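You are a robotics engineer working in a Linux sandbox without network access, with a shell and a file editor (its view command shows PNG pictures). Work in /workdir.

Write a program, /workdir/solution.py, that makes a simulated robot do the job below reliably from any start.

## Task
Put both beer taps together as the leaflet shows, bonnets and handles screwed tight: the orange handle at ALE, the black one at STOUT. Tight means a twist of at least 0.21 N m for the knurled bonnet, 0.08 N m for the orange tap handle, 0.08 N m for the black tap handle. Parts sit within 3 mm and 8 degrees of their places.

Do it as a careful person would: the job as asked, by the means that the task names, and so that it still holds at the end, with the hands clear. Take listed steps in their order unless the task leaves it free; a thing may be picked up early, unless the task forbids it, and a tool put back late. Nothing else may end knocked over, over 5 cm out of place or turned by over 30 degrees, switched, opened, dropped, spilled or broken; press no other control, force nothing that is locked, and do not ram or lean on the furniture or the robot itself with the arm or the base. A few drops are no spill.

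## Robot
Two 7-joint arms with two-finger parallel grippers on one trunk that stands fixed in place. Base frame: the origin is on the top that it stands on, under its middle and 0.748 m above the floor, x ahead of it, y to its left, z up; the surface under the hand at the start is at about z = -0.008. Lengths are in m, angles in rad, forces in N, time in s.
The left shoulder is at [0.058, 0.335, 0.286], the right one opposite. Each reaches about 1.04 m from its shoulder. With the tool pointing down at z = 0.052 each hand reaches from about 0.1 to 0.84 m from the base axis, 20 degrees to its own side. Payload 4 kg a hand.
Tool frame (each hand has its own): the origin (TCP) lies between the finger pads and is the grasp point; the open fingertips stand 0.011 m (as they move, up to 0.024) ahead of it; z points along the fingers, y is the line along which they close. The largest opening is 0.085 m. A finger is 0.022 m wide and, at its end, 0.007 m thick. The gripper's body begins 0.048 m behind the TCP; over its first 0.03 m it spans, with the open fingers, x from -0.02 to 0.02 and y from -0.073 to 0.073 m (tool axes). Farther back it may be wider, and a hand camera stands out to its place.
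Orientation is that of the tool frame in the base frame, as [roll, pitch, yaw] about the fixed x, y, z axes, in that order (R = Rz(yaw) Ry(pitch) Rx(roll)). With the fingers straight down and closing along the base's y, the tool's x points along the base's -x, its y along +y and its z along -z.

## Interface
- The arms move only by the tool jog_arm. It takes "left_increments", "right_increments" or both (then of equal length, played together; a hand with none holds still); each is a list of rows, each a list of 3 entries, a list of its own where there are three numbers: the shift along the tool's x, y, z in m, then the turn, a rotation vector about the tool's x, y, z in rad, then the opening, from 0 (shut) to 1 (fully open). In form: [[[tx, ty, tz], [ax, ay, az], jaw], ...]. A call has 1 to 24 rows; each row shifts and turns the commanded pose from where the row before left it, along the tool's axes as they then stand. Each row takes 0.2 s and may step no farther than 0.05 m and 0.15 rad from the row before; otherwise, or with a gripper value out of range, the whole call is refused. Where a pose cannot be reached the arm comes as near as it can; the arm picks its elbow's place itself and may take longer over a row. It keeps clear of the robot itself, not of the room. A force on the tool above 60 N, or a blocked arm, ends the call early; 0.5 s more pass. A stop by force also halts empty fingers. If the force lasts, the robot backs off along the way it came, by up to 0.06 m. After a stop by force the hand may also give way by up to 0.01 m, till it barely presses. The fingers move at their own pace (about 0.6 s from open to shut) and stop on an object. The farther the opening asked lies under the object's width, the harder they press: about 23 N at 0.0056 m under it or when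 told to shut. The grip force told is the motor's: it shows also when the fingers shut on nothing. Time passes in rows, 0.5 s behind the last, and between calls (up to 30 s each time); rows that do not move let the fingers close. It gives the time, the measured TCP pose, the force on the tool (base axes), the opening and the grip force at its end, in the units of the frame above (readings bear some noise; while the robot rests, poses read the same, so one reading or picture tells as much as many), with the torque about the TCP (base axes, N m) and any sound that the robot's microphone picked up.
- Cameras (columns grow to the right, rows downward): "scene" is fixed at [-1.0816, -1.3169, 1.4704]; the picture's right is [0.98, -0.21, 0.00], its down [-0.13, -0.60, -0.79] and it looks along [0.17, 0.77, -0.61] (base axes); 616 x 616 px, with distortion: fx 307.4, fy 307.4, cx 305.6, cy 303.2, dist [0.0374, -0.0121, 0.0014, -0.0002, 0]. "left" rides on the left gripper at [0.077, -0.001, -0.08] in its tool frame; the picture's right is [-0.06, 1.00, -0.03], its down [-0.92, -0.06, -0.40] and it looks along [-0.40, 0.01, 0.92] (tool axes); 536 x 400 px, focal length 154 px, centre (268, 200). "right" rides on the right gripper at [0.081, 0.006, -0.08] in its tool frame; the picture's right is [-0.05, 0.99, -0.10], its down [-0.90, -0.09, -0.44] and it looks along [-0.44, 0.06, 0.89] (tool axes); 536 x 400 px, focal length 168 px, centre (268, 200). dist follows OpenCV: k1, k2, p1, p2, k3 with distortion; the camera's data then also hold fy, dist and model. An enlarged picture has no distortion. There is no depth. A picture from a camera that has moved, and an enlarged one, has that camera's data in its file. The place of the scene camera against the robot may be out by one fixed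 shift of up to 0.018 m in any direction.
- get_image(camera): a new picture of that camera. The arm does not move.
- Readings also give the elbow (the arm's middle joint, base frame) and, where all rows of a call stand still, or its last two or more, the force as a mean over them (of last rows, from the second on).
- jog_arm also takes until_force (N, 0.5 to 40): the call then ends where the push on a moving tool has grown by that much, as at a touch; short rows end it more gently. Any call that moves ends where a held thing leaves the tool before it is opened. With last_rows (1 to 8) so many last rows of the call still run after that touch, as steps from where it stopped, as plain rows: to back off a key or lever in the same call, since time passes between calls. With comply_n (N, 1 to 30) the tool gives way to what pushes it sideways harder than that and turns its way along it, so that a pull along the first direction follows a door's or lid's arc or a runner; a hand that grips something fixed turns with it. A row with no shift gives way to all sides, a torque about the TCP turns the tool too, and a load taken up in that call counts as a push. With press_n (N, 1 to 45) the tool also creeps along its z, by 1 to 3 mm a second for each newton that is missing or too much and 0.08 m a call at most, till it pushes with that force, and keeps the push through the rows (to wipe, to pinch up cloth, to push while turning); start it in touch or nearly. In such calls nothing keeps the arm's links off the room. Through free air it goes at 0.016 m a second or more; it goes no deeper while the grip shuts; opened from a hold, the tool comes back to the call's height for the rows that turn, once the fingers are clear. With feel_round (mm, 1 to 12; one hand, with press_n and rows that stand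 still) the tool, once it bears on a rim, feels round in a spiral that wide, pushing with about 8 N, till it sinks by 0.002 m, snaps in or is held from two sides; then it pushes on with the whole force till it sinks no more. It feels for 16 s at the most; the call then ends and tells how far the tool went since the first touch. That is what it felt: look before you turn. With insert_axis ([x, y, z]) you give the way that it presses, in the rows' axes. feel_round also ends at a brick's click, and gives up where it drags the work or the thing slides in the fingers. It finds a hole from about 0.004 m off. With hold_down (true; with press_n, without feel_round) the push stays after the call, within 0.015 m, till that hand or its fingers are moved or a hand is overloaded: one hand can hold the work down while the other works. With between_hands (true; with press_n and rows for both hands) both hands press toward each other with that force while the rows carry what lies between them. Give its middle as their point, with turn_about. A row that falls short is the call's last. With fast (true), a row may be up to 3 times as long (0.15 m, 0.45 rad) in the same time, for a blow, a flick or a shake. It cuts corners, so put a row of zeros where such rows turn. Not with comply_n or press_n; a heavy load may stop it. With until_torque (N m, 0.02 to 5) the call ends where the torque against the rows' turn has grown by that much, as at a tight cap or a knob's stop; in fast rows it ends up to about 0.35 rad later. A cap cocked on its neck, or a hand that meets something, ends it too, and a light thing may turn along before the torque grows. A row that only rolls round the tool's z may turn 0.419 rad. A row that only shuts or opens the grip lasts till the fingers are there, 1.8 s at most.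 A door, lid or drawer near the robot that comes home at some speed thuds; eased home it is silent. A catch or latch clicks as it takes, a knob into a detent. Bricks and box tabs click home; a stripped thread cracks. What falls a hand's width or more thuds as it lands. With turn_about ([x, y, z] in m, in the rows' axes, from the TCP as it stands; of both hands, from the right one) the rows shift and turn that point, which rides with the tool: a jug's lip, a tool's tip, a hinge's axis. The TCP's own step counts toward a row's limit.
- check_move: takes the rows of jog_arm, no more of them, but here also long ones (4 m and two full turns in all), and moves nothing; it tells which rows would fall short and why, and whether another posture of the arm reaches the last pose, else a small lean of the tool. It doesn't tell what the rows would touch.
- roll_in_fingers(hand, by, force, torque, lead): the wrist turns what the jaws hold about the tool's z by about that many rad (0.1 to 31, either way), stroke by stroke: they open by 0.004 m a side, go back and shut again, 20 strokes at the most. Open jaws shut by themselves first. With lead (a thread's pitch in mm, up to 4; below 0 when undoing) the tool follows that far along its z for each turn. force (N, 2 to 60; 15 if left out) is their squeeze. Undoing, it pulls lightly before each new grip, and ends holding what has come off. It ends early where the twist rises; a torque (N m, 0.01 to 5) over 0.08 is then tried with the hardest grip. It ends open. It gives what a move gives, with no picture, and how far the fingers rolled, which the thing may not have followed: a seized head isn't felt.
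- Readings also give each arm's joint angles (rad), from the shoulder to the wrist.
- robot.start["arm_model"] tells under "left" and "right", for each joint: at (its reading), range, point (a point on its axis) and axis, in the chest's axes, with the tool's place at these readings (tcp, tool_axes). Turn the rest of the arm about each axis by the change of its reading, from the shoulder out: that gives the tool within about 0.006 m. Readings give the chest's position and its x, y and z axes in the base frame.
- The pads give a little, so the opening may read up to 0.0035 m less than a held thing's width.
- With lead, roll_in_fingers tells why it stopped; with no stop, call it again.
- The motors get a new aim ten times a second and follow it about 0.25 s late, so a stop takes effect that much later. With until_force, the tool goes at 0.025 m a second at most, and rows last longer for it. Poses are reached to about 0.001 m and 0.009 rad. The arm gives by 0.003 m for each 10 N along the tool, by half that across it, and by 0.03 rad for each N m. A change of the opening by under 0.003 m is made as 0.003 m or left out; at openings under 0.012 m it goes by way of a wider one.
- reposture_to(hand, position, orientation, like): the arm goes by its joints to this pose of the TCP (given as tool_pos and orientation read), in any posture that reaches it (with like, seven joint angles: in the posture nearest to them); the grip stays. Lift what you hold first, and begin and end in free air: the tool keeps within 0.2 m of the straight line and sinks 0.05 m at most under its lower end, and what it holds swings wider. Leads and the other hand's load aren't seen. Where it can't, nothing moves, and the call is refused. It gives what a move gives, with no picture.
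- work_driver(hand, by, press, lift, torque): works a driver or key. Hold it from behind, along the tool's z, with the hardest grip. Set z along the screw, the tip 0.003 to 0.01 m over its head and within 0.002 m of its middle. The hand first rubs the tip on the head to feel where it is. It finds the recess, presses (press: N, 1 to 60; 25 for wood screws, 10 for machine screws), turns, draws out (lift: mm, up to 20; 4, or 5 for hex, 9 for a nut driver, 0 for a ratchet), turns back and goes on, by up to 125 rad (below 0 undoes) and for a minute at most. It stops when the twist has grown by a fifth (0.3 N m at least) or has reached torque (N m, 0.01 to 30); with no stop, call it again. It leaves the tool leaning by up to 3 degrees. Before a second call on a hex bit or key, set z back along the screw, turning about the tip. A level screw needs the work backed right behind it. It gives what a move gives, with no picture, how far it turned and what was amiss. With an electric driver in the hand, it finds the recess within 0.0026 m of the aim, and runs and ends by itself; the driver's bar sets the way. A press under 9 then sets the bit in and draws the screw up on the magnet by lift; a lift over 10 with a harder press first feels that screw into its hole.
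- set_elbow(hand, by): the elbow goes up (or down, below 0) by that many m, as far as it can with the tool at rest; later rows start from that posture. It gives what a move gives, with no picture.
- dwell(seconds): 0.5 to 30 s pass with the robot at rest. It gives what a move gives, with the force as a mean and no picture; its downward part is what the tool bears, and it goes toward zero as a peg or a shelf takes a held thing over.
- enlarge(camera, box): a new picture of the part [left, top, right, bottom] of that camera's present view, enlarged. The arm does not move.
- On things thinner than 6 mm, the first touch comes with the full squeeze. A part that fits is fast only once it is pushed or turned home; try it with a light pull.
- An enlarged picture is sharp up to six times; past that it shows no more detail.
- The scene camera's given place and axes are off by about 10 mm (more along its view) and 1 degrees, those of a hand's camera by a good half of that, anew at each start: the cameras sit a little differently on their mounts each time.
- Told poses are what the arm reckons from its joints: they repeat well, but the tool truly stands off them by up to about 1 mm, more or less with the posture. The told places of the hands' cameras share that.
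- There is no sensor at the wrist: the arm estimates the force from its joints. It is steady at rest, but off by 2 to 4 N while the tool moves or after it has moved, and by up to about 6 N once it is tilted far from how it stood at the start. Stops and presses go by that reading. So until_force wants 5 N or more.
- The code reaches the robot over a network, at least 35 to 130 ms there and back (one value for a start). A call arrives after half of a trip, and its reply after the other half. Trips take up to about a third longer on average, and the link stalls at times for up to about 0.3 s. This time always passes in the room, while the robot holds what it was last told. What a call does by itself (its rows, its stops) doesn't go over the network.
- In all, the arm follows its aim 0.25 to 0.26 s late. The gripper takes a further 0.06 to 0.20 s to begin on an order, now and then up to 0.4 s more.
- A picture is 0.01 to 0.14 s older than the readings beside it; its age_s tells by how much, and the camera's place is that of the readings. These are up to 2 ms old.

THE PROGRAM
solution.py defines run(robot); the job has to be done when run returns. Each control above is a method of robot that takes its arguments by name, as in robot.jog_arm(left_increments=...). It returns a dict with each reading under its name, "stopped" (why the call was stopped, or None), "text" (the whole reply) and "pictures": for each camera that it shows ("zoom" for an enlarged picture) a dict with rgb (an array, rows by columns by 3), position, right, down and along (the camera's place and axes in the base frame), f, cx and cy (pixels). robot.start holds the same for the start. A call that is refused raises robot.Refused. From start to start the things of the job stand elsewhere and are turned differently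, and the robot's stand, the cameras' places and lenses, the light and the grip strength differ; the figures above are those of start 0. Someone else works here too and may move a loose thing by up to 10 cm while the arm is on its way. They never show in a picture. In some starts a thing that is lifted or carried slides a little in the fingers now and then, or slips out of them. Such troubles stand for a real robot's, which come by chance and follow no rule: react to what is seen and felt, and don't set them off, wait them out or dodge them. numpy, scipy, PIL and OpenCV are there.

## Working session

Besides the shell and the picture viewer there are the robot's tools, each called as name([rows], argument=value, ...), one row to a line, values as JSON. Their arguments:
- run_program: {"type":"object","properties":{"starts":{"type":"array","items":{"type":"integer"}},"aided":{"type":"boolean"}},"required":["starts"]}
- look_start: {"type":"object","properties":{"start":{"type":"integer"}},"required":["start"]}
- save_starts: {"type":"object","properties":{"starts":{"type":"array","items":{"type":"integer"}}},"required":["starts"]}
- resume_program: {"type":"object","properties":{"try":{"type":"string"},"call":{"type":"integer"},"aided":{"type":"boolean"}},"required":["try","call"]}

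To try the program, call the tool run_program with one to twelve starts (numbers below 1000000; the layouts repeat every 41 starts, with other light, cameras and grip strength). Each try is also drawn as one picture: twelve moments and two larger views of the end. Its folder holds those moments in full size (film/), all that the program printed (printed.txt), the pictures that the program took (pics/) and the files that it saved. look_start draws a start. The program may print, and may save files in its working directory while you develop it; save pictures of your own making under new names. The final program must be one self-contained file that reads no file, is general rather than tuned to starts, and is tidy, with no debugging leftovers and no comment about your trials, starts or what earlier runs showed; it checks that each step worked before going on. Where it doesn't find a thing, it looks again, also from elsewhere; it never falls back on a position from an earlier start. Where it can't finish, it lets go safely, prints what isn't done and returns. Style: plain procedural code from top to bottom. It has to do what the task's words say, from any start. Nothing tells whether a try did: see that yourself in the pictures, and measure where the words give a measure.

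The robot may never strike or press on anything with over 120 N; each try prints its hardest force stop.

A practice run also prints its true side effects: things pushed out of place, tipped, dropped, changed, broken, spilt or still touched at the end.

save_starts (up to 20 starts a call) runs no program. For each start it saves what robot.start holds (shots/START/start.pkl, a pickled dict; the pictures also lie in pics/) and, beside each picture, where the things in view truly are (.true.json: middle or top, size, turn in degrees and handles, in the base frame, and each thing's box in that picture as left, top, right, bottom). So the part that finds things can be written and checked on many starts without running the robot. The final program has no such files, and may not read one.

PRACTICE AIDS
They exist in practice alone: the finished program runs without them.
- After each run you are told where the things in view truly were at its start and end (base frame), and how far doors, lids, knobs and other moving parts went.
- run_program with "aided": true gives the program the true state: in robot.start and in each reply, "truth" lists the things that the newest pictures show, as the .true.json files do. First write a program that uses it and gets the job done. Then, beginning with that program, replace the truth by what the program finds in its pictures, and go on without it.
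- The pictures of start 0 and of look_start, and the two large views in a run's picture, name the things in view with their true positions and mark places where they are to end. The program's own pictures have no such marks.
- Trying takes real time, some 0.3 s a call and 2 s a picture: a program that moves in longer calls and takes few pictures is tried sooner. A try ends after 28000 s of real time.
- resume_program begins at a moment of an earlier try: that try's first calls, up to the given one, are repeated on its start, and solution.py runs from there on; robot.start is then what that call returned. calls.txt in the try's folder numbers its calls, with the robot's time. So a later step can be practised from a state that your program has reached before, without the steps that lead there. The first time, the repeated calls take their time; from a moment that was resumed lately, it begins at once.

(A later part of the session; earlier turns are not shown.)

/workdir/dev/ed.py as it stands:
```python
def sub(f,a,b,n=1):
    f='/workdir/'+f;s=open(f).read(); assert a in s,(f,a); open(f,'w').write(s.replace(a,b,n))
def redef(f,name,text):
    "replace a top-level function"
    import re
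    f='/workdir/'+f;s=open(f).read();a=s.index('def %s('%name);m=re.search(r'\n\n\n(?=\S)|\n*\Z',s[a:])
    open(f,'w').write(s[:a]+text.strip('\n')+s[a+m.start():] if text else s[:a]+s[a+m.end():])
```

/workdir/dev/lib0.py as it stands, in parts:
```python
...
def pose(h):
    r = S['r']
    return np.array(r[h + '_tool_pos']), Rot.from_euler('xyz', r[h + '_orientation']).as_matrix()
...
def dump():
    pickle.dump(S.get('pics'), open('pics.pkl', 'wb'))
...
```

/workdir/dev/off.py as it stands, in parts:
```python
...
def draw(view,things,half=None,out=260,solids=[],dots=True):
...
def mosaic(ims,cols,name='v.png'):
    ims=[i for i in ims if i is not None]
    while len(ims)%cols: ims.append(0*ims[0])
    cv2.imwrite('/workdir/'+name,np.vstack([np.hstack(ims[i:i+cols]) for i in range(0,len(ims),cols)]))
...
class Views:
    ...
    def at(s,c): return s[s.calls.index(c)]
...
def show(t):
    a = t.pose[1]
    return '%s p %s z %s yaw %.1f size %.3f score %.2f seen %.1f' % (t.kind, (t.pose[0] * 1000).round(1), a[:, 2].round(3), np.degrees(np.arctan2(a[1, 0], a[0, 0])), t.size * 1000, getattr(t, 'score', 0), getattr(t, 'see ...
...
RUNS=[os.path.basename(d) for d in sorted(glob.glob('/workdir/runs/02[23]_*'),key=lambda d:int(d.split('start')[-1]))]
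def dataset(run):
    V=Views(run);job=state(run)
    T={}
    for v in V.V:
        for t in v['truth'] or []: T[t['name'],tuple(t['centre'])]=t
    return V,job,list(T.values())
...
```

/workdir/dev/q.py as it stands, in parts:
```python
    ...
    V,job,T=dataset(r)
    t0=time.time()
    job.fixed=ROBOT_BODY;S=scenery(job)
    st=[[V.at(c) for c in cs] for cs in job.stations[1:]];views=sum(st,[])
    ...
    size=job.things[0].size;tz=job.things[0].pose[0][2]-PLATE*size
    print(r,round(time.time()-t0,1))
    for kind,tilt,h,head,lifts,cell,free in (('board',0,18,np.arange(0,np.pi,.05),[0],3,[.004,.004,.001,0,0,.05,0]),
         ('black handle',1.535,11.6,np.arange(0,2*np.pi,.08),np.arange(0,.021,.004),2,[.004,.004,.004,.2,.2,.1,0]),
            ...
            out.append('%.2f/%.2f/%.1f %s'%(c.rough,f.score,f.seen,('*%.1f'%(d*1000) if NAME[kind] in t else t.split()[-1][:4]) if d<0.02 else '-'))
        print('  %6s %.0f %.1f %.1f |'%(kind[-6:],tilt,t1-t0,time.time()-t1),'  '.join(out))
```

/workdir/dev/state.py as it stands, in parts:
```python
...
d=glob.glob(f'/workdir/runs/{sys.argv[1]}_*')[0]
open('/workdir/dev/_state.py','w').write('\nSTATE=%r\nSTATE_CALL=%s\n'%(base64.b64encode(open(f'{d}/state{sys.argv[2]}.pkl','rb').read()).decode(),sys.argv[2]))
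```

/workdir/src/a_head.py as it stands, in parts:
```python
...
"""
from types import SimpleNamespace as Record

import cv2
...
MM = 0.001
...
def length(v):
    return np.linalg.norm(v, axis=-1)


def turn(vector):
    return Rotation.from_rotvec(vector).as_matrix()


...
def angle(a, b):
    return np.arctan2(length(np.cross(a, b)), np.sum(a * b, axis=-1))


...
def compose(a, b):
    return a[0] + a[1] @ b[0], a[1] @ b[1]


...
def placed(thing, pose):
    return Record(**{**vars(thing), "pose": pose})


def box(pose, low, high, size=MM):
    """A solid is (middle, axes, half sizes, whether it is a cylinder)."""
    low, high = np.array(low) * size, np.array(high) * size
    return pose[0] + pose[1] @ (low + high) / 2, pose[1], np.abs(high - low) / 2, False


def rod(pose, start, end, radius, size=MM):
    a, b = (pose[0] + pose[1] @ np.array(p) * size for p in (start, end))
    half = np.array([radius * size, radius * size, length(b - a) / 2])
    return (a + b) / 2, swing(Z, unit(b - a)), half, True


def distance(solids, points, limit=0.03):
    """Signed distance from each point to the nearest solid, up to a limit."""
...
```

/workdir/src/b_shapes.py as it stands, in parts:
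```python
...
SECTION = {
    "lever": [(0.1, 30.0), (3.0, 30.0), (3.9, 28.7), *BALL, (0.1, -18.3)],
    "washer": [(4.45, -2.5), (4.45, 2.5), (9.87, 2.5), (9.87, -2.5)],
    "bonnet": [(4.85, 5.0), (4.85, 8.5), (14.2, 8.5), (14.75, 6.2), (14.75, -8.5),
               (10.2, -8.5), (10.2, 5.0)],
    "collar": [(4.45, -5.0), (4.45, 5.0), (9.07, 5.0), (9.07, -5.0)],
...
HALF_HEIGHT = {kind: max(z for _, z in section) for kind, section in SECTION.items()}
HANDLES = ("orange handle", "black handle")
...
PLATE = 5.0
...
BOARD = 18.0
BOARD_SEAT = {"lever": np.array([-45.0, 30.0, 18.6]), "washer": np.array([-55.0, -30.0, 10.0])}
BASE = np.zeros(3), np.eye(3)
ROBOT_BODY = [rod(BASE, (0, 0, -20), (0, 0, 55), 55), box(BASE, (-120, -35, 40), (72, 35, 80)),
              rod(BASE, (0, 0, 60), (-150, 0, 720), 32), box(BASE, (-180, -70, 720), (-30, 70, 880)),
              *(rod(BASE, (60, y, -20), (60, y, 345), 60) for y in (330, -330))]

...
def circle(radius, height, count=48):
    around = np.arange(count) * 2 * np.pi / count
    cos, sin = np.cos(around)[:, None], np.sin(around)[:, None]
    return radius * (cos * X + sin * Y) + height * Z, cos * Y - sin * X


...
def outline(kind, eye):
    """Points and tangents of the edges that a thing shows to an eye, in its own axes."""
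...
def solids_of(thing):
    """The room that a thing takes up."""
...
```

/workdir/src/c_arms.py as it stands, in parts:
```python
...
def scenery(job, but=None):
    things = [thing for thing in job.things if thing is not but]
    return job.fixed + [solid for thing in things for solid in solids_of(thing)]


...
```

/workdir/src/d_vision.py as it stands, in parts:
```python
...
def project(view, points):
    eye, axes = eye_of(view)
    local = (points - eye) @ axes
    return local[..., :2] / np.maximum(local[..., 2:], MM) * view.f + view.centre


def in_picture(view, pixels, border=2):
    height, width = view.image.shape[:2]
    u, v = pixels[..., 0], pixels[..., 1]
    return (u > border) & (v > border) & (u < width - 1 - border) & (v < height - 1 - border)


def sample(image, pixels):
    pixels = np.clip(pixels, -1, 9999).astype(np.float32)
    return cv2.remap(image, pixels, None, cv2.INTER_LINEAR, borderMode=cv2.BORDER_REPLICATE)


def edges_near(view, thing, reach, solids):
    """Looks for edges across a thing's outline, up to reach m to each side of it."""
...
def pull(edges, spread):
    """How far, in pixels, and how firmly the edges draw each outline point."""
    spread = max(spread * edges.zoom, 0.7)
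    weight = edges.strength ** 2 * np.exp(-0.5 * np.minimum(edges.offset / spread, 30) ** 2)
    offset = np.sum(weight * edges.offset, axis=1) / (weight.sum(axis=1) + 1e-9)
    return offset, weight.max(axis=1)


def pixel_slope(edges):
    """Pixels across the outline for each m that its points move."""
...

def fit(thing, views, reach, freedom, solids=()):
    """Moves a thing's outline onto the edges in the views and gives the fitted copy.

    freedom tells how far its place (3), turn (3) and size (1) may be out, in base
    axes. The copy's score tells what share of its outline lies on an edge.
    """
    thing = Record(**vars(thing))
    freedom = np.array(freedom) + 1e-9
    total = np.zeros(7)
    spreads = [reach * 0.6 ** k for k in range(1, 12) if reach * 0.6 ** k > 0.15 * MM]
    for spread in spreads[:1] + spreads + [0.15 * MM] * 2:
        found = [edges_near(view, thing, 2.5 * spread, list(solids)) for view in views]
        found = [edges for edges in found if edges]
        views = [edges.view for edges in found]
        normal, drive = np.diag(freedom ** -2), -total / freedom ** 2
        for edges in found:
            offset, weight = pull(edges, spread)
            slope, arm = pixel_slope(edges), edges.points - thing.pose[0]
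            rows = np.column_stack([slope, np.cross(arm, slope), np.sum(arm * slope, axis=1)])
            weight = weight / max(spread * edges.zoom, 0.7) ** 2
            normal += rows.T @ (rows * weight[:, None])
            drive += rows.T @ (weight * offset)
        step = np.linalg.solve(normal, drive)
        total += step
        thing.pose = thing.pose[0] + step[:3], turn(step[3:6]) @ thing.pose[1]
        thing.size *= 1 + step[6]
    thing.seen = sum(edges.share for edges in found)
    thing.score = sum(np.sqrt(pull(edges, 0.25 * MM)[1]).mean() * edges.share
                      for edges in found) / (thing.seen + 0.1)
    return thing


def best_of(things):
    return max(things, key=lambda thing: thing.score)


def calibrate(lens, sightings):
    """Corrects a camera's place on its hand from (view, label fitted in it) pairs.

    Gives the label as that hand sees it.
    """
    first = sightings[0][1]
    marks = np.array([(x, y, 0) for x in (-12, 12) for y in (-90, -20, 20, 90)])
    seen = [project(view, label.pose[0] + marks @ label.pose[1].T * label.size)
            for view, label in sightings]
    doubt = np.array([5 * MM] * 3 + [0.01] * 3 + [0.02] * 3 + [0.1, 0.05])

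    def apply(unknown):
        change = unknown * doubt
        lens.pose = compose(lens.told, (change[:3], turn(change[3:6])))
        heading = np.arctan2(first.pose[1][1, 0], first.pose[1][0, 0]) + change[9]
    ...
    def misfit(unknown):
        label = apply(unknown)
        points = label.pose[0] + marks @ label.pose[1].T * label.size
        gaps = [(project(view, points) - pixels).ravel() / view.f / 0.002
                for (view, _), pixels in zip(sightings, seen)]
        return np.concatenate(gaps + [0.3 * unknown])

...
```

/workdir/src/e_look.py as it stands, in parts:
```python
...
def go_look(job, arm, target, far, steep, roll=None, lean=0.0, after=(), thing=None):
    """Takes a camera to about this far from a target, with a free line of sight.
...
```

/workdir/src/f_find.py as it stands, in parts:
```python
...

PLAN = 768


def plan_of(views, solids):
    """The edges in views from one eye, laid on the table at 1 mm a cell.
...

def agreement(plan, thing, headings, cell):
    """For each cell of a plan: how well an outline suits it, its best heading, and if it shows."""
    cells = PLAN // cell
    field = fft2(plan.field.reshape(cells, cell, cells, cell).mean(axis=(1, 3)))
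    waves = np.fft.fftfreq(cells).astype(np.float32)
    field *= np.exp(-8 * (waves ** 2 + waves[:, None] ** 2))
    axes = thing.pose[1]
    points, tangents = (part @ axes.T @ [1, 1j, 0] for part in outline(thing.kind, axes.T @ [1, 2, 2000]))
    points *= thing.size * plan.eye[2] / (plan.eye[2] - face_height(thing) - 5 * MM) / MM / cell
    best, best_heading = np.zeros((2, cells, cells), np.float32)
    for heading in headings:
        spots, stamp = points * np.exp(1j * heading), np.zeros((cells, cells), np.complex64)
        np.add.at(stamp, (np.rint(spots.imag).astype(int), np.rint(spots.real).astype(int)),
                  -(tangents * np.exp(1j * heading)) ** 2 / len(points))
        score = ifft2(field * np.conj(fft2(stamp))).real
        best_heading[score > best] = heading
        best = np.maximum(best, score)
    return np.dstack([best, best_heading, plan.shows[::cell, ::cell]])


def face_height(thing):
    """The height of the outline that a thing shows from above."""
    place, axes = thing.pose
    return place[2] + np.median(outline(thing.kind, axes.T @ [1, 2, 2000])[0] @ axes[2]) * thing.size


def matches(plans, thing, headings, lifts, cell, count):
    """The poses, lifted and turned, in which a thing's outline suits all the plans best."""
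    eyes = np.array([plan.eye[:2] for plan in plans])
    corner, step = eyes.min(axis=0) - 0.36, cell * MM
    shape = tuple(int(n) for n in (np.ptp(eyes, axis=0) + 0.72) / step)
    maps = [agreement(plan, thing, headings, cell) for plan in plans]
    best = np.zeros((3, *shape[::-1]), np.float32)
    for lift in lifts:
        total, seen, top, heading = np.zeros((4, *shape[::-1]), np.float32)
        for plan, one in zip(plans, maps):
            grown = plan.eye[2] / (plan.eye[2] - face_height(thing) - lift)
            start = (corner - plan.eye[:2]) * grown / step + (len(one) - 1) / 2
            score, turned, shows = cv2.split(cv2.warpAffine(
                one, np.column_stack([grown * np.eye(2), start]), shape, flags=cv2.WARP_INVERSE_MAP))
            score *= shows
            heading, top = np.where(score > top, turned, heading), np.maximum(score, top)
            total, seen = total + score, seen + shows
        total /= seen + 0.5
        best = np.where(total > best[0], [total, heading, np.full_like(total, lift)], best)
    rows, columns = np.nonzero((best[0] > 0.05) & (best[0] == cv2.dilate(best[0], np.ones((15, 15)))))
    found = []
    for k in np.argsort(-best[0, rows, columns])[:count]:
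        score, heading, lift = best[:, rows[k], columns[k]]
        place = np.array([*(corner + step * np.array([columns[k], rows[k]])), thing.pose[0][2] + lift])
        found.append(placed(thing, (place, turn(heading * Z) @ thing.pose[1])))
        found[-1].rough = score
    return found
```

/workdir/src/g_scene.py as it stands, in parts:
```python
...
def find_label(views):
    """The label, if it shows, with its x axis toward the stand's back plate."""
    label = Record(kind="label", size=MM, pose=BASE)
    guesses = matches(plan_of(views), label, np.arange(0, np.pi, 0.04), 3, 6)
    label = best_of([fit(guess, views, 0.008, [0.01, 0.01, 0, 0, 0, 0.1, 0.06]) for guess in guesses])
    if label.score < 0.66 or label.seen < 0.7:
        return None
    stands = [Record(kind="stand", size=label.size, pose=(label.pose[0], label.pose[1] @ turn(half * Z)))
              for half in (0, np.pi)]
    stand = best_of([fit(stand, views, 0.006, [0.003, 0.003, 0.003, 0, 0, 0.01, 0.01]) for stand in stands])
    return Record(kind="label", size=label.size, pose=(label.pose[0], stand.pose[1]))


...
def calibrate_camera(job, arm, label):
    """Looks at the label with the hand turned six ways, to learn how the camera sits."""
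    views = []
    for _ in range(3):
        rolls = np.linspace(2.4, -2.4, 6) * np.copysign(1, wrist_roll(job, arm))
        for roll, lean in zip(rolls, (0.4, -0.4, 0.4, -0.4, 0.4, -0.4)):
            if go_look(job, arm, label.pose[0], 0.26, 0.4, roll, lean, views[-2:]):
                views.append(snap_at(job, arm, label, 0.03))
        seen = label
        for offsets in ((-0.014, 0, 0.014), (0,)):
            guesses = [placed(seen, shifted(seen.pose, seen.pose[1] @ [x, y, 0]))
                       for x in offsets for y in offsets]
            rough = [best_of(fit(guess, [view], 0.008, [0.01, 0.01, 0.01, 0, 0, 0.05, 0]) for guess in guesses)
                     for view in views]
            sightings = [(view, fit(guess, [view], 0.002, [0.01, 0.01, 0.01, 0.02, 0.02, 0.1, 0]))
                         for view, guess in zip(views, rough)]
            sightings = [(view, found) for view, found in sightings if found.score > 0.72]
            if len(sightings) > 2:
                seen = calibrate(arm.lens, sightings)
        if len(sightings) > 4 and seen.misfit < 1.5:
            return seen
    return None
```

```bash
cd /workdir && python3 - <<'E'
import sys;sys.path.insert(0,'/workdir/dev')
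from ed import *
sub('src/d_vision.py','[(x, y, 0) for x in (-12, 12) for y in (-90, -20, 20, 90)]','[(0, 58, 0), (0, -58, 0)]')
sub('src/d_vision.py','[0.3 * unknown]','[0.5 * unknown]')
sub('src/g_scene.py','''        for roll, lean in zip(rolls, (0.4, -0.4, 0.4, -0.4, 0.4, -0.4)):
            if go_look(job, arm, label.pose[0], 0.26, 0.4, roll, lean, views[-2:]):''','''        for roll, lean, far in zip(rolls, (0.4, -0.4) * 3, (0.26, 0.38, 0.26) * 2):
            if go_look(job, arm, label.pose[0], far, 0.4, roll, lean, views[-2:]):''')
redef('src/d_vision.py','fit','''
def fit(thing, views, reach, freedom, solids=()):
    """Moves a thing's outline onto the edges in the views and gives the fitted copy.

    freedom tells how far its place (3), turn (3) and size (1) may be out, in base axes;
    each picture may shift a little too. The copy's score tells what share of its outline
    lies on an edge, and seen in how many views.
    """
    thing = Record(**vars(thing))
    views = [Record(**vars(view)) for view in views if edges_near(view, thing, 0, list(solids))]
    freedom = np.concatenate([freedom, np.repeat([0.0015 * view.f for view in views], 2)]) + 1e-9
    total = np.zeros(len(freedom))
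    spreads = [reach * 0.6 ** k for k in range(1, 12) if reach * 0.6 ** k > 0.15 * MM]
    for spread in spreads[:1] + spreads + [0.15 * MM] * 2:
        found = {k: edges_near(view, thing, 2.5 * spread, list(solids)) for k, view in enumerate(views)}
        found = {k: edges for k, edges in found.items() if edges}
        normal, drive = np.diag(freedom ** -2), -total / freedom ** 2
        for k, edges in found.items():
            offset, weight = pull(edges, spread)
            slope, arm = pixel_slope(edges), edges.points - thing.pose[0]
            rows = np.column_stack([slope, np.cross(arm, slope), np.sum(arm * slope, axis=1),
                                    np.kron(np.arange(len(views)) == k, edges.across)])
            weight = weight / max(spread * edges.zoom, 0.7) ** 2
            normal += rows.T @ (rows * weight[:, None])
            drive += rows.T @ (weight * offset)
        step = np.linalg.solve(normal, drive)
        total += step
        thing.pose = thing.pose[0] + step[:3], turn(step[3:6]) @ thing.pose[1]
        thing.size *= 1 + step[6]
        for view, shift in zip(views, step[7:].reshape(-1, 2)):
            view.centre = view.centre + shift
    strain = length((total / freedom)[7:].reshape(-1, 2))
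    thing.seen = sum(edges.share for edges in found.values())
    thing.score = sum(np.sqrt(pull(edges, 0.25 * MM)[1]).mean() * edges.share / (1 + (strain[k] / 9) ** 2)
                      for k, edges in found.items()) / (thing.seen + 0.1)
    return thing
''')
redef('src/f_find.py','agreement','''
def agreement(plans, thing, headings, cell):
    """For each cell of each plan: how well both halves of an outline suit it, and at what heading."""
    cells = PLAN // cell
    fields = fft2([plan.field.reshape(cells, cell, cells, cell).mean(axis=(1, 3)) for plan in plans])
    waves = np.fft.fftfreq(cells).astype(np.float32)
    fields *= np.exp(-8 * (waves ** 2 + waves[:, None] ** 2))
    axes, height = thing.pose[1], np.mean([plan.eye[2] for plan in plans])
    points, tangents = (part @ axes.T @ [1, 1j, 0] for part in outline(thing.kind, axes.T @ [1, 2, 2000]))
    points *= thing.size * height / (height - face_height(thing) - 5 * MM) / MM / cell
    best, best_heading = np.zeros((2, *fields.shape), np.float32)
    for heading in headings:
        spots, stamps = points * np.exp(1j * heading), np.zeros((2, cells, cells), np.complex64)
        np.add.at(stamps, tuple(np.rint([points.real > 0, spots.imag, spots.real]).astype(int)),
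                  -2 * (tangents * np.exp(1j * heading)) ** 2 / len(points))
        score = np.minimum(*(ifft2(fields * np.conj(half)).real for half in fft2(stamps)))
        best_heading[score > best] = heading
        best = np.maximum(best, score)
    return np.stack([best, best_heading, [plan.shows[::cell, ::cell] for plan in plans]], axis=-1)
''')
sub('src/f_find.py','maps = [agreement(plan, thing, headings, cell) for plan in plans]','maps = agreement(plans, thing, headings, cell)')
sub('src/g_scene.py','matches(plan_of(views), label, np.arange(0, np.pi, 0.04), 3, 6)','matches([plan_of(views, [])], label, np.arange(0, np.pi, 0.04), [0], 3, 6)')
sub('src/b_shapes.py','''              *(rod(BASE, (60, y, -20), (60, y, 345), 60) for y in (330, -330))]''','''              *(rod(BASE, (60, y, 0), (60, y, 345), 56) for y in (330, -330)),
              *(box(BASE, (8, y - 52, -20), (112, y + 52, 5)) for y in (330, -330))]''')
s=open('dev/q.py').read()
s=s.replace("""    print(r,round(time.time()-t0,1))\n""","").replace("        t0=time.time()\n        C=","        if kind not in sys.argv[2]: continue\n        t0=time.time()\n        C=").replace("print('  %6s","print(r[9:],'%6s")
open('dev/q.py','w').write(s)
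E
cat > dev/par.sh <<'E'
# par.sh script args: run halves 0 and 1 in parallel
cd /workdir/dev; export OMP_NUM_THREADS=1 OPENBLAS_NUM_THREADS=1; s=$1; shift
python3 $s 0 "$@" > /tmp/o0 2>&1 & python3 $s 1 "$@" > /tmp/o1 2>&1; wait; cat /tmp/o0 /tmp/o1
E
sh dev/par.sh q.py "black handle"
```

```text
82 handle 2 3.0 1.3 | 0.41/0.63/2.7 *3.4  0.33/0.55/4.1 *1.7  0.30/0.25/2.3 -  0.28/0.31/3.1 -  0.27/0.34/5.0 -
85 handle 2 3.1 1.1 | 0.41/0.62/2.8 *1.5  0.32/0.42/3.7 *2.2  0.30/0.27/5.4 -  0.28/0.33/4.6 -  0.28/0.33/2.2 -
90 handle 2 2.6 1.3 | 0.40/0.32/3.9 *1.0  0.36/0.58/4.7 *1.8  0.27/0.29/5.5 -  0.26/0.32/4.6 -  0.26/0.29/5.0 -
102 handle 2 3.0 1.0 | 0.37/0.58/4.0 *0.7  0.35/0.44/3.9 *6.1  0.26/0.27/5.3 -  0.24/0.23/7.2 -  0.23/0.23/6.7 -
111 handle 2 2.0 1.2 | 0.38/0.61/3.4 *1.2  0.32/0.32/3.3 *15.0  0.26/0.21/3.7 -  0.26/0.17/4.1 -  0.25/0.31/6.7 -
114 handle 2 1.9 0.7 | 0.43/0.65/2.6 *1.7  0.35/0.46/3.8 *2.5  0.32/0.36/1.3 -  0.30/0.34/1.7 -  0.29/0.33/1.8 -
119 handle 2 2.0 1.1 | 0.48/0.55/4.9 *0.7  0.41/0.47/3.6 *2.3  0.32/0.32/2.0 -  0.30/0.21/2.6 -  0.27/0.18/4.8 -
83 handle 2 3.1 0.9 | 0.47/0.57/3.1 *1.7  0.36/0.54/4.2 *1.5  0.32/0.29/1.6 -  0.32/0.27/1.8 -  0.32/0.28/1.9 -
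86 handle 2 3.2 1.2 | 0.44/0.43/2.3 *1.9  0.33/0.30/4.7 *1.2  0.29/0.28/5.6 -  0.29/0.31/2.1 -  0.29/0.40/2.1 -
101 handle 2 2.9 1.1 | 0.36/0.56/4.9 *1.6  0.36/0.55/3.9 *2.9  0.32/0.38/2.2 -  0.28/0.29/6.1 -  0.27/0.25/4.9 -
104 handle 2 2.7 0.9 | 0.35/0.63/2.8 *1.2  0.35/0.63/2.8 *1.1  0.34/0.54/3.7 *1.4  0.27/0.27/2.5 -  0.27/0.25/2.5 -
112 handle 2 2.0 1.0 | 0.45/0.69/4.5 *1.3  0.28/0.40/4.3 *1.8  0.27/0.23/2.5 -  0.27/0.30/2.6 -  0.26/0.26/6.1 -
118 handle 2 2.2 0.8 | 0.36/0.34/3.4 *4.6  0.34/0.33/4.6 -  0.34/0.51/2.3 *13.7  0.30/0.37/2.0 -  0.30/0.28/3.8 -
121 handle 2 2.3 0.9 | 0.44/0.60/2.6 *1.2  0.35/0.46/3.4 *0.4  0.25/0.23/3.7 -  0.25/0.25/4.4 -  0.24/0.22/2.2 -
```

```bash
cd /workdir && cat > dev/q2.py <<'E'
from off import *
ims=[]
for r,ks in (('023_start118',(0,1,2,3)),('022_start86',(1,4)),('023_start111',(1,))):
    V,job,T=dataset(r)
    job.fixed=ROBOT_BODY;S=scenery(job)
    st=[[V.at(c) for c in cs] for cs in job.stations[1:]];views=sum(st,[])
    plans=[plan_of(v,S) for v in st]
    size=job.things[0].size;tz=job.things[0].pose[0][2]-PLATE*size
    C=matches(plans,Record(kind='black handle',size=size,pose=((tz+11.6*size)*Z,turn(1.535*X))),np.arange(0,2*np.pi,.08),np.arange(0,.021,.004),2,5)
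    for k in ks:
        f=fit(C[k],views,0.003,[.004,.004,.004,.2,.2,.1,0],S);print(show(f))
        row=[i for i in [draw(v,[f],out=170,solids=S) for v in views] if i is not None][:7];ims+=row+[0*row[0]]*(7-len(row))
mosaic(ims,7)
E
cd dev && python3 q2.py
```

```text
black handle p [ 306.1 -252.8   11. ] z [ 0.022  0.998 -0.061] yaw 178.8 size 0.924 score 0.34 seen 3.4
black handle p [332.3 190.    4.8] z [-0.223  0.974 -0.034] yaw -167.1 size 0.924 score 0.33 seen 4.6
black handle p [ 200.6 -350.2    3.4] z [ 0.986 -0.157  0.05 ] yaw 80.9 size 0.924 score 0.51 seen 2.3
black handle p [351.4 -17.1  13.5] z [0.085 0.994 0.066] yaw 175.1 size 0.924 score 0.37 seen 2.0
black handle p [447.9 200.   11.8] z [ 0.858 -0.51   0.053] yaw 59.3 size 0.929 score 0.30 seen 4.7
black handle p [370.6  38.5  14.6] z [ 0.064 -0.986  0.156] yaw 3.8 size 0.929 score 0.40 seen 2.1
black handle p [356.8 216.3   8.1] z [ 0.936 -0.35  -0.042] yaw 69.5 size 0.935 score 0.32 seen 3.3
```

View /workdir/v.png

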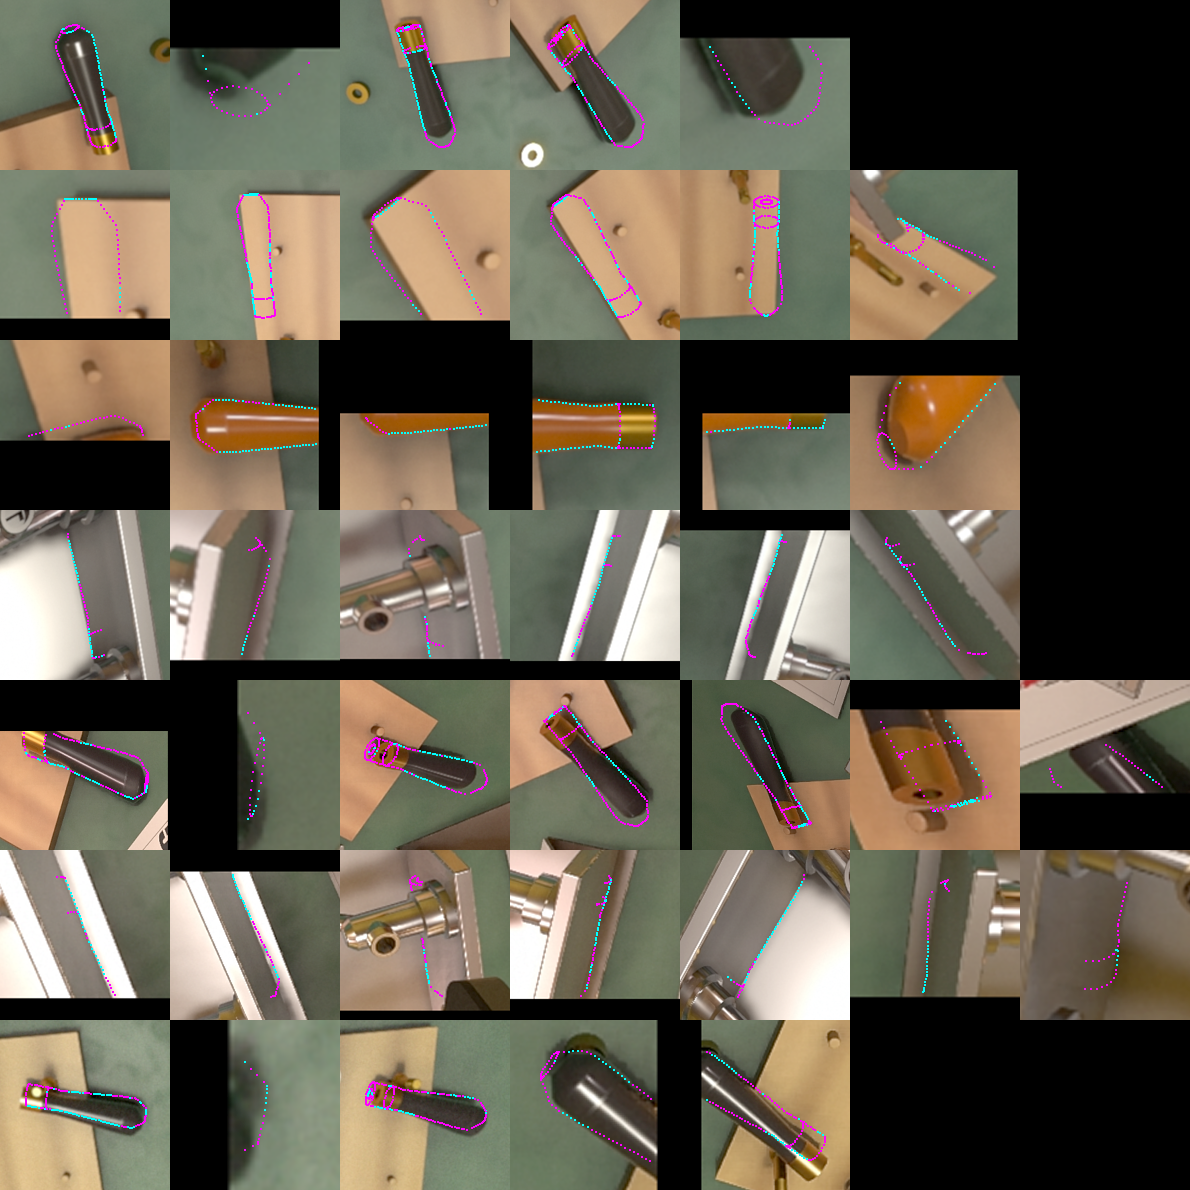

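```bash
cd /workdir && cat >> src/f_find.py <<'E'
def warmth(thing, marks, views):
    """How much more red than blue a thing shows at some marks, and how bright it is there."""
    points = thing.pose[0] + np.array(marks) @ thing.pose[1].T * thing.size
    colours = [np.ones((1, 3))]
    for view in views:
        pixels = project(view, points)
        colours.append(sample(view.rgb, pixels[None])[0][in_picture(view, pixels)] + 1.0)
    red, green, blue = np.vstack(colours).T
    return np.median((red - blue) / (red + blue)), np.median(np.maximum(red, green))


def handle_kind(handle, views):
    """Which handle this is by its colour; None if it is neither, or lacks the brass ferrule."""
    body, light = warmth(handle, np.vstack([circle(5, z, 6)[0] for z in range(-25, 40, 8)]), views)
    ferrule = warmth(handle, np.vstack([circle(5, z, 6)[0] for z in (-46, -42)]), views)[0]
    handle.colours = body, light, ferrule
    if body > 0.55:
        return "orange handle"
    return "black handle" if light < 110 and ferrule > body + 0.2 else None


def is_lying(part):
    return abs(part.pose[1][2, 2]) < 0.7


def variants(part):
    """Other readings of the same edges: leaning, upside down, or a like part."""
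    place, axes = part.pose
    if is_lying(part):
        return [placed(part, (place + lift * Z, turn(tilt * np.cross(Z, axes[:, 2])) @ axes))
                for lift in (0, 0.008) for tilt in (0, -0.25, 0.25)]
    if part.kind == "bonnet":
        return [part, placed(part, (place, axes @ turn(np.pi * X)))]
    return [part]


def fit_part(job, part, views, reach=0.003, but=None):
    """The part fitted where it lies. Its score is 0 if it can't be what it is taken for."""
    solids = scenery(job, but)
    sway = 0.2 * (1 - part.pose[1][:, 2] ** 2)
    fits = [fit(guess, views, reach, [0.005, 0.005, 0.005, *sway, 0], solids) for guess in variants(part)]
    for found in fits:
        core = found.pose[0] + np.linspace(-0.6, 0.6, 5)[:, None] * found.pose[1][:, 2] * (
            HALF_HEIGHT[part.kind] * part.size * is_lying(part))
        buried = distance(solids, core).min() < (-0.008 if part.kind in BOARD_SEAT else 0.001)
        if buried or found.seen < 1 or part.kind in HANDLES and handle_kind(found, views) != part.kind:
            found.score *= 0.01
    return best_of(fits)


def resting_poses(job, kind):
    """The ways in which a kind of part can rest on the table, each with the headings to try."""
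    half, radius = HALF_HEIGHT[kind], max(r for r, _ in SECTION[kind])
    if kind in HANDLES or kind == "lever":
        ways = [(1.55, 0.9 * radius, np.arange(0, 2 * np.pi, 0.09))]
    else:
        ways = [(tilt, half, [0]) for tilt in ((0, np.pi) if kind == "bonnet" else (0,))]
        ways.append((np.pi / 2, radius, np.arange(0, 2 * np.pi, 0.2)))
    return [(Record(kind=kind, size=job.size, pose=((job.table + height * job.size) * Z, turn(tilt * X))),
             headings) for tilt, height, headings in ways]


E
cat > dev/q.py <<'E'
from off import *
for r in RUNS[int(sys.argv[1])::2]:
    V,job,T=dataset(r)
    job.fixed=ROBOT_BODY;S=scenery(job)
    st=[[V.at(c) for c in cs] for cs in job.stations[1:]];views=sum(st,[])
    plans=[plan_of(v,S) for v in st]
    job.size=size=job.things[0].size;job.table=tz=job.things[0].pose[0][2]-PLATE*size
    C=matches(plans,Record(kind='board',size=size,pose=((tz+18*size)*Z,np.eye(3))),np.arange(0,np.pi,.05),[0],3,4)
    B=sorted([fit(c,views,0.004,[.004,.004,.0005,0,0,.05,0],S) for c in C],key=lambda b:-b.score)
    print(r[9:],'boards',[(round(float(b.rough),2),round(float(b.score),2)) for b in B],end=' ')
    for b in B[:2]:
        for half in (0,np.pi):
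            pose=b.pose[0],b.pose[1]@turn(half*Z)
            print(['%.2f'%fit_part(job,Record(kind=k,size=size,pose=compose(pose,(s*size,turn(np.pi/2*Z)))),views,0.002).score for k,s in BOARD_SEAT.items()],end='')
    print()
    job.things+=B[:2]
    (thing,head),=resting_poses(job,'black handle')
    out=[];t0=time.time()
    for c in matches(plans,thing,head,np.arange(0,.021,.004),2,5):
        k=handle_kind(c,views);col=c.colours;c.kind=k or c.kind
        f=fit_part(job,c,views)
        d,t=min(((length((f.pose[0]-t['centre'])),t['name']) for t in T))
        out.append('%s(%.2f %.0f %.2f) %.2f/%.3f %s'%((k or '-')[0],*col,c.rough,f.score,('*%.1f'%(d*1000) if 'handle' in t else t.split()[-1][:4]) if d<0.02 else '-'))
    print('    ',round(time.time()-t0),' | '.join(out))
E
sh dev/par.sh q.py
```

```text
82 boards [(0.45, 0.91), (0.55, 0.9), (0.26, 0.51), (0.25, 0.44)] ['0.11', '0.12']['0.55', '0.81']['0.11', '0.14']['0.44', '0.77']
     10 o(0.70 166 0.66) 0.42/0.631 *3.3 | b(0.13 41 0.65) 0.35/0.544 *1.7 | -(0.14 70 0.15) 0.31/0.004 - | -(0.13 66 0.12) 0.29/0.003 - | -(0.11 126 0.10) 0.29/0.003 -
85 boards [(0.41, 0.93), (0.58, 0.93), (0.27, 0.42), (0.3, 0.37)] ['0.12', '0.14']['0.45', '0.81']['0.12', '0.12']['0.45', '0.76']
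     10 o(0.78 162 0.81) 0.42/0.606 *1.7 | b(0.20 31 0.80) 0.34/0.339 *2.9 | -(0.12 154 0.11) 0.31/0.003 - | -(0.12 56 0.09) 0.30/0.004 - | -(0.12 56 0.09) 0.30/0.003 -
90 boards [(0.4, 0.88), (0.34, 0.78), (0.26, 0.4), (0.22, 0.37)] ['0.12', '0.14']['0.55', '0.88']['0.10', '0.19']['0.50', '0.47']
     9 o(0.89 183 0.80) 0.44/0.347 *1.3 | b(0.21 42 0.86) 0.37/0.577 *1.8 | -(0.15 64 0.15) 0.27/0.003 - | -(0.14 150 0.15) 0.27/0.003 - | o(0.57 193 0.14) 0.27/0.283 -
102 boards [(0.46, 0.91), (0.42, 0.89), (0.23, 0.46), (0.25, 0.3)] ['0.11', '0.13']['0.52', '0.80']['0.21', '0.14']['0.53', '0.83']
     11 o(0.76 168 0.80) 0.39/0.657 *1.2 | b(0.23 32 0.86) 0.37/0.647 *0.7 | -(0.38 228 0.11) 0.26/0.004 - | -(0.11 89 0.09) 0.24/0.003 - | -(0.09 123 0.11) 0.24/0.003 -
111 boards [(0.4, 0.85), (0.44, 0.84), (0.24, 0.35), (0.26, 0.33)] ['0.13', '0.11']['0.46', '0.80']['0.14', '0.12']['0.28', '0.80']
     10 o(0.68 183 0.69) 0.41/0.615 *1.4 | b(0.18 37 0.56) 0.34/0.418 *6.1 | -(0.14 89 0.20) 0.27/0.002 - | -(0.05 104 0.08) 0.26/0.002 - | -(0.12 99 0.10) 0.26/0.003 -
114 boards [(0.49, 0.89), (0.47, 0.89), (0.24, 0.4), (0.27, 0.31)] ['0.09', '0.15']['0.48', '0.80']['0.12', '0.12']['0.53', '0.81']
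     8 o(0.97 144 0.84) 0.45/0.564 *0.4 | b(0.20 36 0.73) 0.35/0.571 *1.3 | -(0.11 64 0.15) 0.33/0.004 - | -(0.11 62 0.15) 0.33/0.004 - | -(0.11 66 0.14) 0.33/0.004 -
119 boards [(0.4, 0.95), (0.48, 0.92), (0.21, 0.39), (0.23, 0.25)] ['0.62', '0.83']['0.17', '0.12']['0.54', '0.81']['0.10', '0.14']
     8 o(0.81 172 0.85) 0.49/0.552 *0.7 | b(0.16 33 0.86) 0.42/0.625 *1.0 | -(0.09 53 0.08) 0.37/0.004 - | -(0.09 49 0.08) 0.34/0.002 - | -(0.09 52 0.08) 0.33/0.002 -
83 boards [(0.44, 0.9), (0.48, 0.9), (0.27, 0.41), (0.34, 0.36)] ['0.13', '0.13']['0.51', '0.81']['0.11', '0.15']['0.51', '0.77']
     9 o(0.81 160 0.72) 0.48/0.569 *1.7 | b(0.21 30 0.76) 0.37/0.548 *1.5 | -(0.15 49 0.12) 0.33/0.003 - | -(0.13 61 0.14) 0.33/0.004 - | -(0.15 170 0.12) 0.28/0.003 -
86 boards [(0.42, 0.9), (0.37, 0.87), (0.25, 0.47), (0.24, 0.24)] ['0.11', '0.14']['0.53', '0.79']['0.18', '0.13']['0.49', '0.80']
     10 o(0.79 164 0.81) 0.46/0.680 *2.3 | b(0.23 34 0.79) 0.34/0.530 *1.4 | -(0.15 80 0.21) 0.32/0.003 - | -(0.16 82 0.21) 0.32/0.004 - | -(0.17 160 0.14) 0.30/0.003 -
101 boards [(0.52, 0.9), (0.5, 0.88), (0.24, 0.34), (0.19, 0.23)] ['0.12', '0.16']['0.28', '0.75']['0.15', '0.12']['0.53', '0.81']
     11 b(0.17 37 0.68) 0.38/0.565 *1.6 | o(0.76 171 0.63) 0.38/0.550 *2.8 | -(0.10 62 0.13) 0.34/0.004 - | -(0.13 59 0.10) 0.30/0.003 - | -(0.12 128 0.09) 0.29/0.003 -
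104 boards [(0.44, 0.94), (0.3, 0.94), (0.22, 0.47), (0.24, 0.36)] ['0.52', '0.87']['0.13', '0.12']['0.52', '0.81']['0.14', '0.17']
     9 o(0.93 136 0.88) 0.37/0.628 *1.1 | b(0.15 37 0.77) 0.35/0.539 *1.6 | -(0.09 50 0.07) 0.29/0.003 - | -(0.09 48 0.09) 0.29/0.003 - | -(0.09 48 0.09) 0.29/0.003 -
112 boards [(0.52, 0.94), (0.39, 0.84), (0.23, 0.42), (0.24, 0.34)] ['0.12', '0.12']['0.53', '0.80']['0.13', '0.13']['0.53', '0.87']
     9 o(0.82 143 0.77) 0.46/0.686 *1.3 | b(0.16 33 0.61) 0.29/0.572 *1.5 | -(0.42 178 0.33) 0.27/0.004 - | -(0.16 137 0.13) 0.26/0.004 - | -(0.14 66 0.13) 0.26/0.003 -
118 boards [(0.63, 0.92), (0.26, 0.86), (0.29, 0.52), (0.27, 0.4)] ['0.48', '0.77']['0.12', '0.13']['0.37', '0.76']['0.15', '0.15']
     8 b(0.16 40 0.67) 0.39/0.341 *4.9 | o(0.78 134 0.66) 0.35/0.674 *2.9 | -(0.33 199 0.34) 0.33/0.004 - | -(0.33 180 0.33) 0.32/0.003 - | -(0.09 70 0.10) 0.32/0.004 -
121 boards [(0.49, 0.92), (0.58, 0.89), (0.26, 0.39), (0.27, 0.37)] ['0.47', '0.78']['0.13', '0.12']['0.50', '0.80']['0.14', '0.14']
     6 o(0.85 174 0.85) 0.46/0.604 *1.2 | b(0.23 30 0.87) 0.36/0.566 *0.8 | -(0.09 111 0.08) 0.25/0.002 - | -(0.12 56 0.13) 0.25/0.002 - | -(0.12 56 0.14) 0.25/0.002 -
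```

```bash
cd /workdir && python3 - <<'E'
import sys;sys.path.insert(0,'/workdir/dev')
from ed import *
redef('src/f_find.py','warmth','''
def warmth(part, radius, heights, views):
    """How much more red than blue a part shows on some circles about its axis."""
    marks = np.vstack([circle(radius, height, 6)[0] for height in heights])
    colours = [np.ones((1, 3))]
    for view in views:
        pixels = project(view, part.pose[0] + marks @ part.pose[1].T * part.size)
        colours.append(sample(view.rgb, pixels[None])[0][in_picture(view, pixels)] + 1.0)
    red, _, blue = np.vstack(colours).T
    return np.median(((red - blue) / (red + blue))[blue < 200])
''')
redef('src/f_find.py','handle_kind','''
def colours_suit(part, views):
    """Whether a part shows brass, orange, or neither, where it should."""
    if part.kind in HANDLES:
        orange = warmth(part, 5, range(-25, 40, 8), views) > 0.48
        return orange == (part.kind == "orange handle") and warmth(part, 5, (-46, -42), views) > 0.42
    if part.kind == "lever":
        return warmth(part, 2, range(-12, 28, 5), views) > 0.42
    top = HALF_HEIGHT[part.kind] * part.pose[1][2, 2]
    return part.kind == "bonnet" or (warmth(part, 7, [top], views) > 0.42) == (part.kind == "collar")
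''')
redef('src/f_find.py','variants','''
def variants(part):
    """Other readings of the same edges: leaning, higher or lower, or upside down."""
    place, axes = part.pose
    if is_lying(part):
        return [placed(part, (place + lift * Z, turn(tilt * np.cross(Z, axes[:, 2])) @ axes))
                for lift, tilt in ((0, 0), (0.008, 0), (-0.006, 0), (0.004, -0.2), (0.004, 0.2))]
    if part.kind == "bonnet":
        return [part, placed(part, (place, axes @ turn(np.pi * X)))]
    return [part]
''')
redef('src/f_find.py','fit_part','''
def fit_part(part, views, solids, reach=0.003):
    """The part fitted where it lies. Its score is 0 if it can't be what it is taken for."""
    sway = 0.2 * (1 - part.pose[1][:, 2] ** 2)
    for _ in range(2):
        part = best_of(fit(guess, views, reach, [0.005, 0.005, 0.005, *sway, 0], solids)
                       for guess in variants(part))
        if part.score > 0.5:
            break
    buried = distance(solids, part.pose[0]) < (-0.008 if part.kind in BOARD_SEAT else 0.001)
    if buried or part.seen < 0.8 or not colours_suit(part, views):
        part.score = 0
    return part
''')
open('src/f_find.py','a').write('''def find_boards(job, plans, views):
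    """Puts the drying boards that show on the map, with the levers and washers on them."""
    lying = Record(kind="board", size=job.size, pose=((job.table + BOARD * job.size) * Z, np.eye(3)))
    seats = []
    for guess in matches(plans, lying, np.arange(0, np.pi, 0.05), [0], 3, 4):
        board = fit(guess, views, 0.004, [0.004, 0.004, 0.0005, 0, 0, 0.05, 0], job.fixed)
        if board.score < 0.65 or board.seen < 1:
            continue
        known = [thing for thing in job.things
                 if thing.kind == "board" and length(thing.pose[0] - board.pose[0]) < 0.115]
        ways = []
        for half in (0, np.pi):
            way = placed(board, (board.pose[0], board.pose[1] @ turn(half * Z)))
            way.seats = [Record(kind=kind, size=job.size,
                                pose=compose(way.pose, (seat * job.size, turn(np.pi / 2 * Z))))
                         for kind, seat in BOARD_SEAT.items()]
            way.score = sum(fit_part(seat, views, job.fixed).score for seat in way.seats)
            way.score += sum(0.1 * thing.pose[1][:, 0] @ way.pose[1][:, 0] for thing in known)
            ways.append(way)
        job.things = [thing for thing in job.things if not among(thing, known)] + [best_of(ways)]
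        seats += best_of(ways).seats
    return seats


def find_parts(job, stations, kinds):
    """Puts parts of these kinds on the map, from the views taken at several stations."""
    plans = [plan_of(views, job.fixed) for views in stations]
    views = sum(stations, [])
    seats = find_boards(job, plans, views)
    for kind in dict.fromkeys(kinds):
        wanted = kinds.count(kind)
        searches = (matches(plans, thing, headings, np.arange(0, 0.024, 0.003), 2, 6)
                    for thing, headings in resting_poses(job, kind))
        for guesses in chain([[seat for seat in seats if seat.kind == kind]], searches):
            found = [fit_part(guess, views, scenery(job)) for guess in guesses if colours_suit(guess, views)]
            for part in sorted(found, key=lambda part: -part.score):
                taken = any(length(thing.pose[0] - part.pose[0]) < 0.008 for thing in job.things
                            if thing.kind in SECTION)
                if wanted and not taken and part.score > LEAST_SCORE[kind]:
                    job.things.append(part)
                    wanted -= 1
            if not wanted:
                break


''')
sub('src/f_find.py','PLAN = 768\n','''PLAN = 768
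LEAST_SCORE = {"lever": 0.25, "washer": 0.42, "bonnet": 0.4, "collar": 0.42,
               "orange handle": 0.3, "black handle": 0.3}
''')
sub('src/a_head.py','from types import SimpleNamespace as Record\n','from itertools import chain\nfrom types import SimpleNamespace as Record\n')
sub('src/a_head.py','def box(','''def among(thing, things):
    return any(thing is other for other in things)


def box(''')
E
cat > dev/q.py <<'E'
from off import *
for r in RUNS[int(sys.argv[1])::2]:
    V,job,T=dataset(r)
    job.size=size=job.things[0].size;job.table=tz=job.things[0].pose[0][2]-PLATE*size
    job.stand,job.leaflet=job.things
    job.fixed=ROBOT_BODY+solids_of(job.stand)+solids_of(job.leaflet);job.things=[]
    t0=time.time()
    find_parts(job,[[V.at(c) for c in cs] for cs in job.stations[1:]],list(HANDLES)+['lever','washer','bonnet','collar']*2)
    o=[];t1=time.time()
    for p in job.things:
        if p.kind=='board': continue
        t,calls=min(job.close,key=lambda c:length(p.pose[0]-c[0]['centre']))
        f=fit_part(p,[V.at(c) for c in calls],scenery(job,p))
        o.append('%s%s %.2f>%.2f e%.1f t%.0f'%(p.kind[:2],'' if p.kind.split()[0] in t['name'] else '!!!',p.score,f.score,1000*length(f.pose[0]-t['centre']),np.degrees(angle(f.pose[1][:,2],Z))-t['tilt']))
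        p.pose=f.pose
    print(r[9:],len(job.things),round(t1-t0),'|'.join(o).replace('0.','.'))
    pickle.dump(job,open('/workdir/dev/map_%s.pkl'%r[9:],'wb'))
E
sh dev/par.sh q.py
```

```text
82 11 18 or .66>.55 e1.4 t-1|bl .56>.52 e.7 t-1|le .57>.59 e1.0 t0|le .44>.56 e1.0 t0|wa .81>.87 e1.3 t1|wa .77>.88 e.8 t0|bo .66>.66 e1.4 t0|bo .63>.66 e.9 t1|co .76>.80 e.6 t0
85 12 16 or .61>.54 e1.3 t-1|bl .50>.57 e.8 t-0|le .46>.57 e.8 t1|le .45>.58 e.9 t0|wa .81>.87 e.6 t0|wa .76>.85 e.4 t1|bo .67>.66 e1.3 t1|bo .64>.68 e.9 t0|co .67>.83 e.5 t1|co .66>.83 e.5 t1
90 12 16 or .45>.57 e1.1 t2|bl .58>.64 e1.0 t1|le .55>.61 e.4 t1|le .55>.64 e.4 t0|wa .88>.86 e1.2 t0|wa .50>.86 e1.5 t1|bo .62>.74 e.6 t0|bo .58>.43 e.5 t-0|co .80>.85 e1.3 t0|co .76>.83 e2.3 t1
102 12 20 or .66>.65 e.8 t-1|bl .65>.61 e.4 t1|le .53>.63 e.2 t0|le .52>.61 e.7 t0|wa .83>.85 e.6 t0|wa .80>.87 e.8 t0|bo .80>.73 e.5 t0|bo .78>.69 e.3 t1|co .84>.85 e.5 t1|co .74>.78 e1.1 t0
111 11 24 or .62>.61 e1.3 t-1|bl .57>.57 e.6 t0|le .48>.46 e.9 t-0|le .46>.66 e.9 t0|wa .80>.88 e1.9 t0|wa .80>.79 e1.1 t1|bo .68>.72 e.6 t-0|bo .65>.61 e1.0 t1|co .77>.82 e2.2 t0
114 12 21 or .65>.67 e1.6 t0|bl .61>.56 e1.5 t-0|le .53>.61 e.3 t0|le .48>.62 e.6 t0|wa .80>.88 e1.0 t0|wa .80>.88 e1.0 t0|bo .65>.66 e.6 t1|bo .54>.40 e.9 t-0|co .83>.90 e.2 t1|co .77>.00 e.6 t0
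119 12 22 or .55>.62 e.8 t-0|bl .62>.64 e1.2 t-0|le .62>.65 e.6 t0|le .54>.60 e.9 t0|wa .83>.89 e.8 t0|wa .81>.90 e1.0 t0|bo .72>.73 e1.2 t0|bo .70>.73 e.7 t-0|co .79>.83 e1.0 t0|co .74>.86 e1.5 t0
83 12 17 or .57>.60 e1.3 t-1|bl .55>.54 e1.0 t-0|le .52>.59 e1.5 t0|le .51>.60 e.6 t0|wa .81>.87 e1.1 t0|wa .77>.87 e.9 t0|bo .75>.71 e1.2 t1|bo .62>.69 e1.6 t1|co .77>.87 e1.3 t0|co .71>.88 e.9 t0
86 12 17 or .69>.71 e2.2 t0|bl .51>.62 e.6 t0|le .53>.60 e1.1 t0|le .49>.59 e1.2 t0|wa .80>.89 e.9 t1|wa .79>.89 e.9 t0|bo .74>.69 e1.7 t0|bo .73>.71 e.5 t0|co .81>.89 e1.3 t0|co .73>.83 e2.9 t0
101 12 21 or .53>.66 e1.3 t1|bl .56>.60 e1.0 t1|le .53>.62 e1.7 t0|le .28>.25 e5.7 t-3|wa .81>.87 e.9 t0|wa .75>.85 e1.2 t0|bo .76>.72 e1.5 t1|bo .73>.68 e1.0 t1|co .78>.88 e.9 t0|co .73>.81 e.9 t1
104 12 22 or .63>.59 e1.0 t-0|bl .54>.58 e1.1 t-0|le .52>.57 e.9 t0|le .52>.62 e.5 t0|wa .87>.90 e.2 t0|wa .81>.88 e.9 t0|bo .72>.72 e.6 t0|bo .59>.69 e.6 t0|co .79>.00 e.2 t1|co .70>.78 e2.2 t1
112 12 21 or .69>.58 e.6 t1|bl .59>.60 e1.2 t1|le .53>.62 e.7 t0|le .53>.60 e.5 t0|wa .87>.87 e1.0 t0|wa .80>.87 e.7 t0|bo .64>.73 e.7 t-1|bo .63>.68 e1.1 t0|co .78>.78 e1.0 t0|co .73>.79 e2.0 t0
118 12 21 or .68>.70 e1.6 t1|bl .35>.55 e1.3 t-1|le .48>.61 e1.4 t0|le .40>.54 e.8 t1|wa .77>.88 e.8 t0|wa .76>.87 e1.2 t0|bo .66>.75 e1.0 t0|bo .62>.66 e1.7 t0|co .71>.86 e.6 t0|co .69>.85 e.8 t0
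121 12 20 or .60>.64 e.9 t-0|bl .57>.64 e.8 t-0|le .50>.59 e.7 t0|le .47>.60 e.7 t0|wa .80>.88 e.8 t1|wa .78>.86 e1.1 t0|bo .70>.67 e1.1 t1|bo .67>.68 e1.4 t0|co .79>.89 e.9 t0|co .78>.74 e1.1 t2
```

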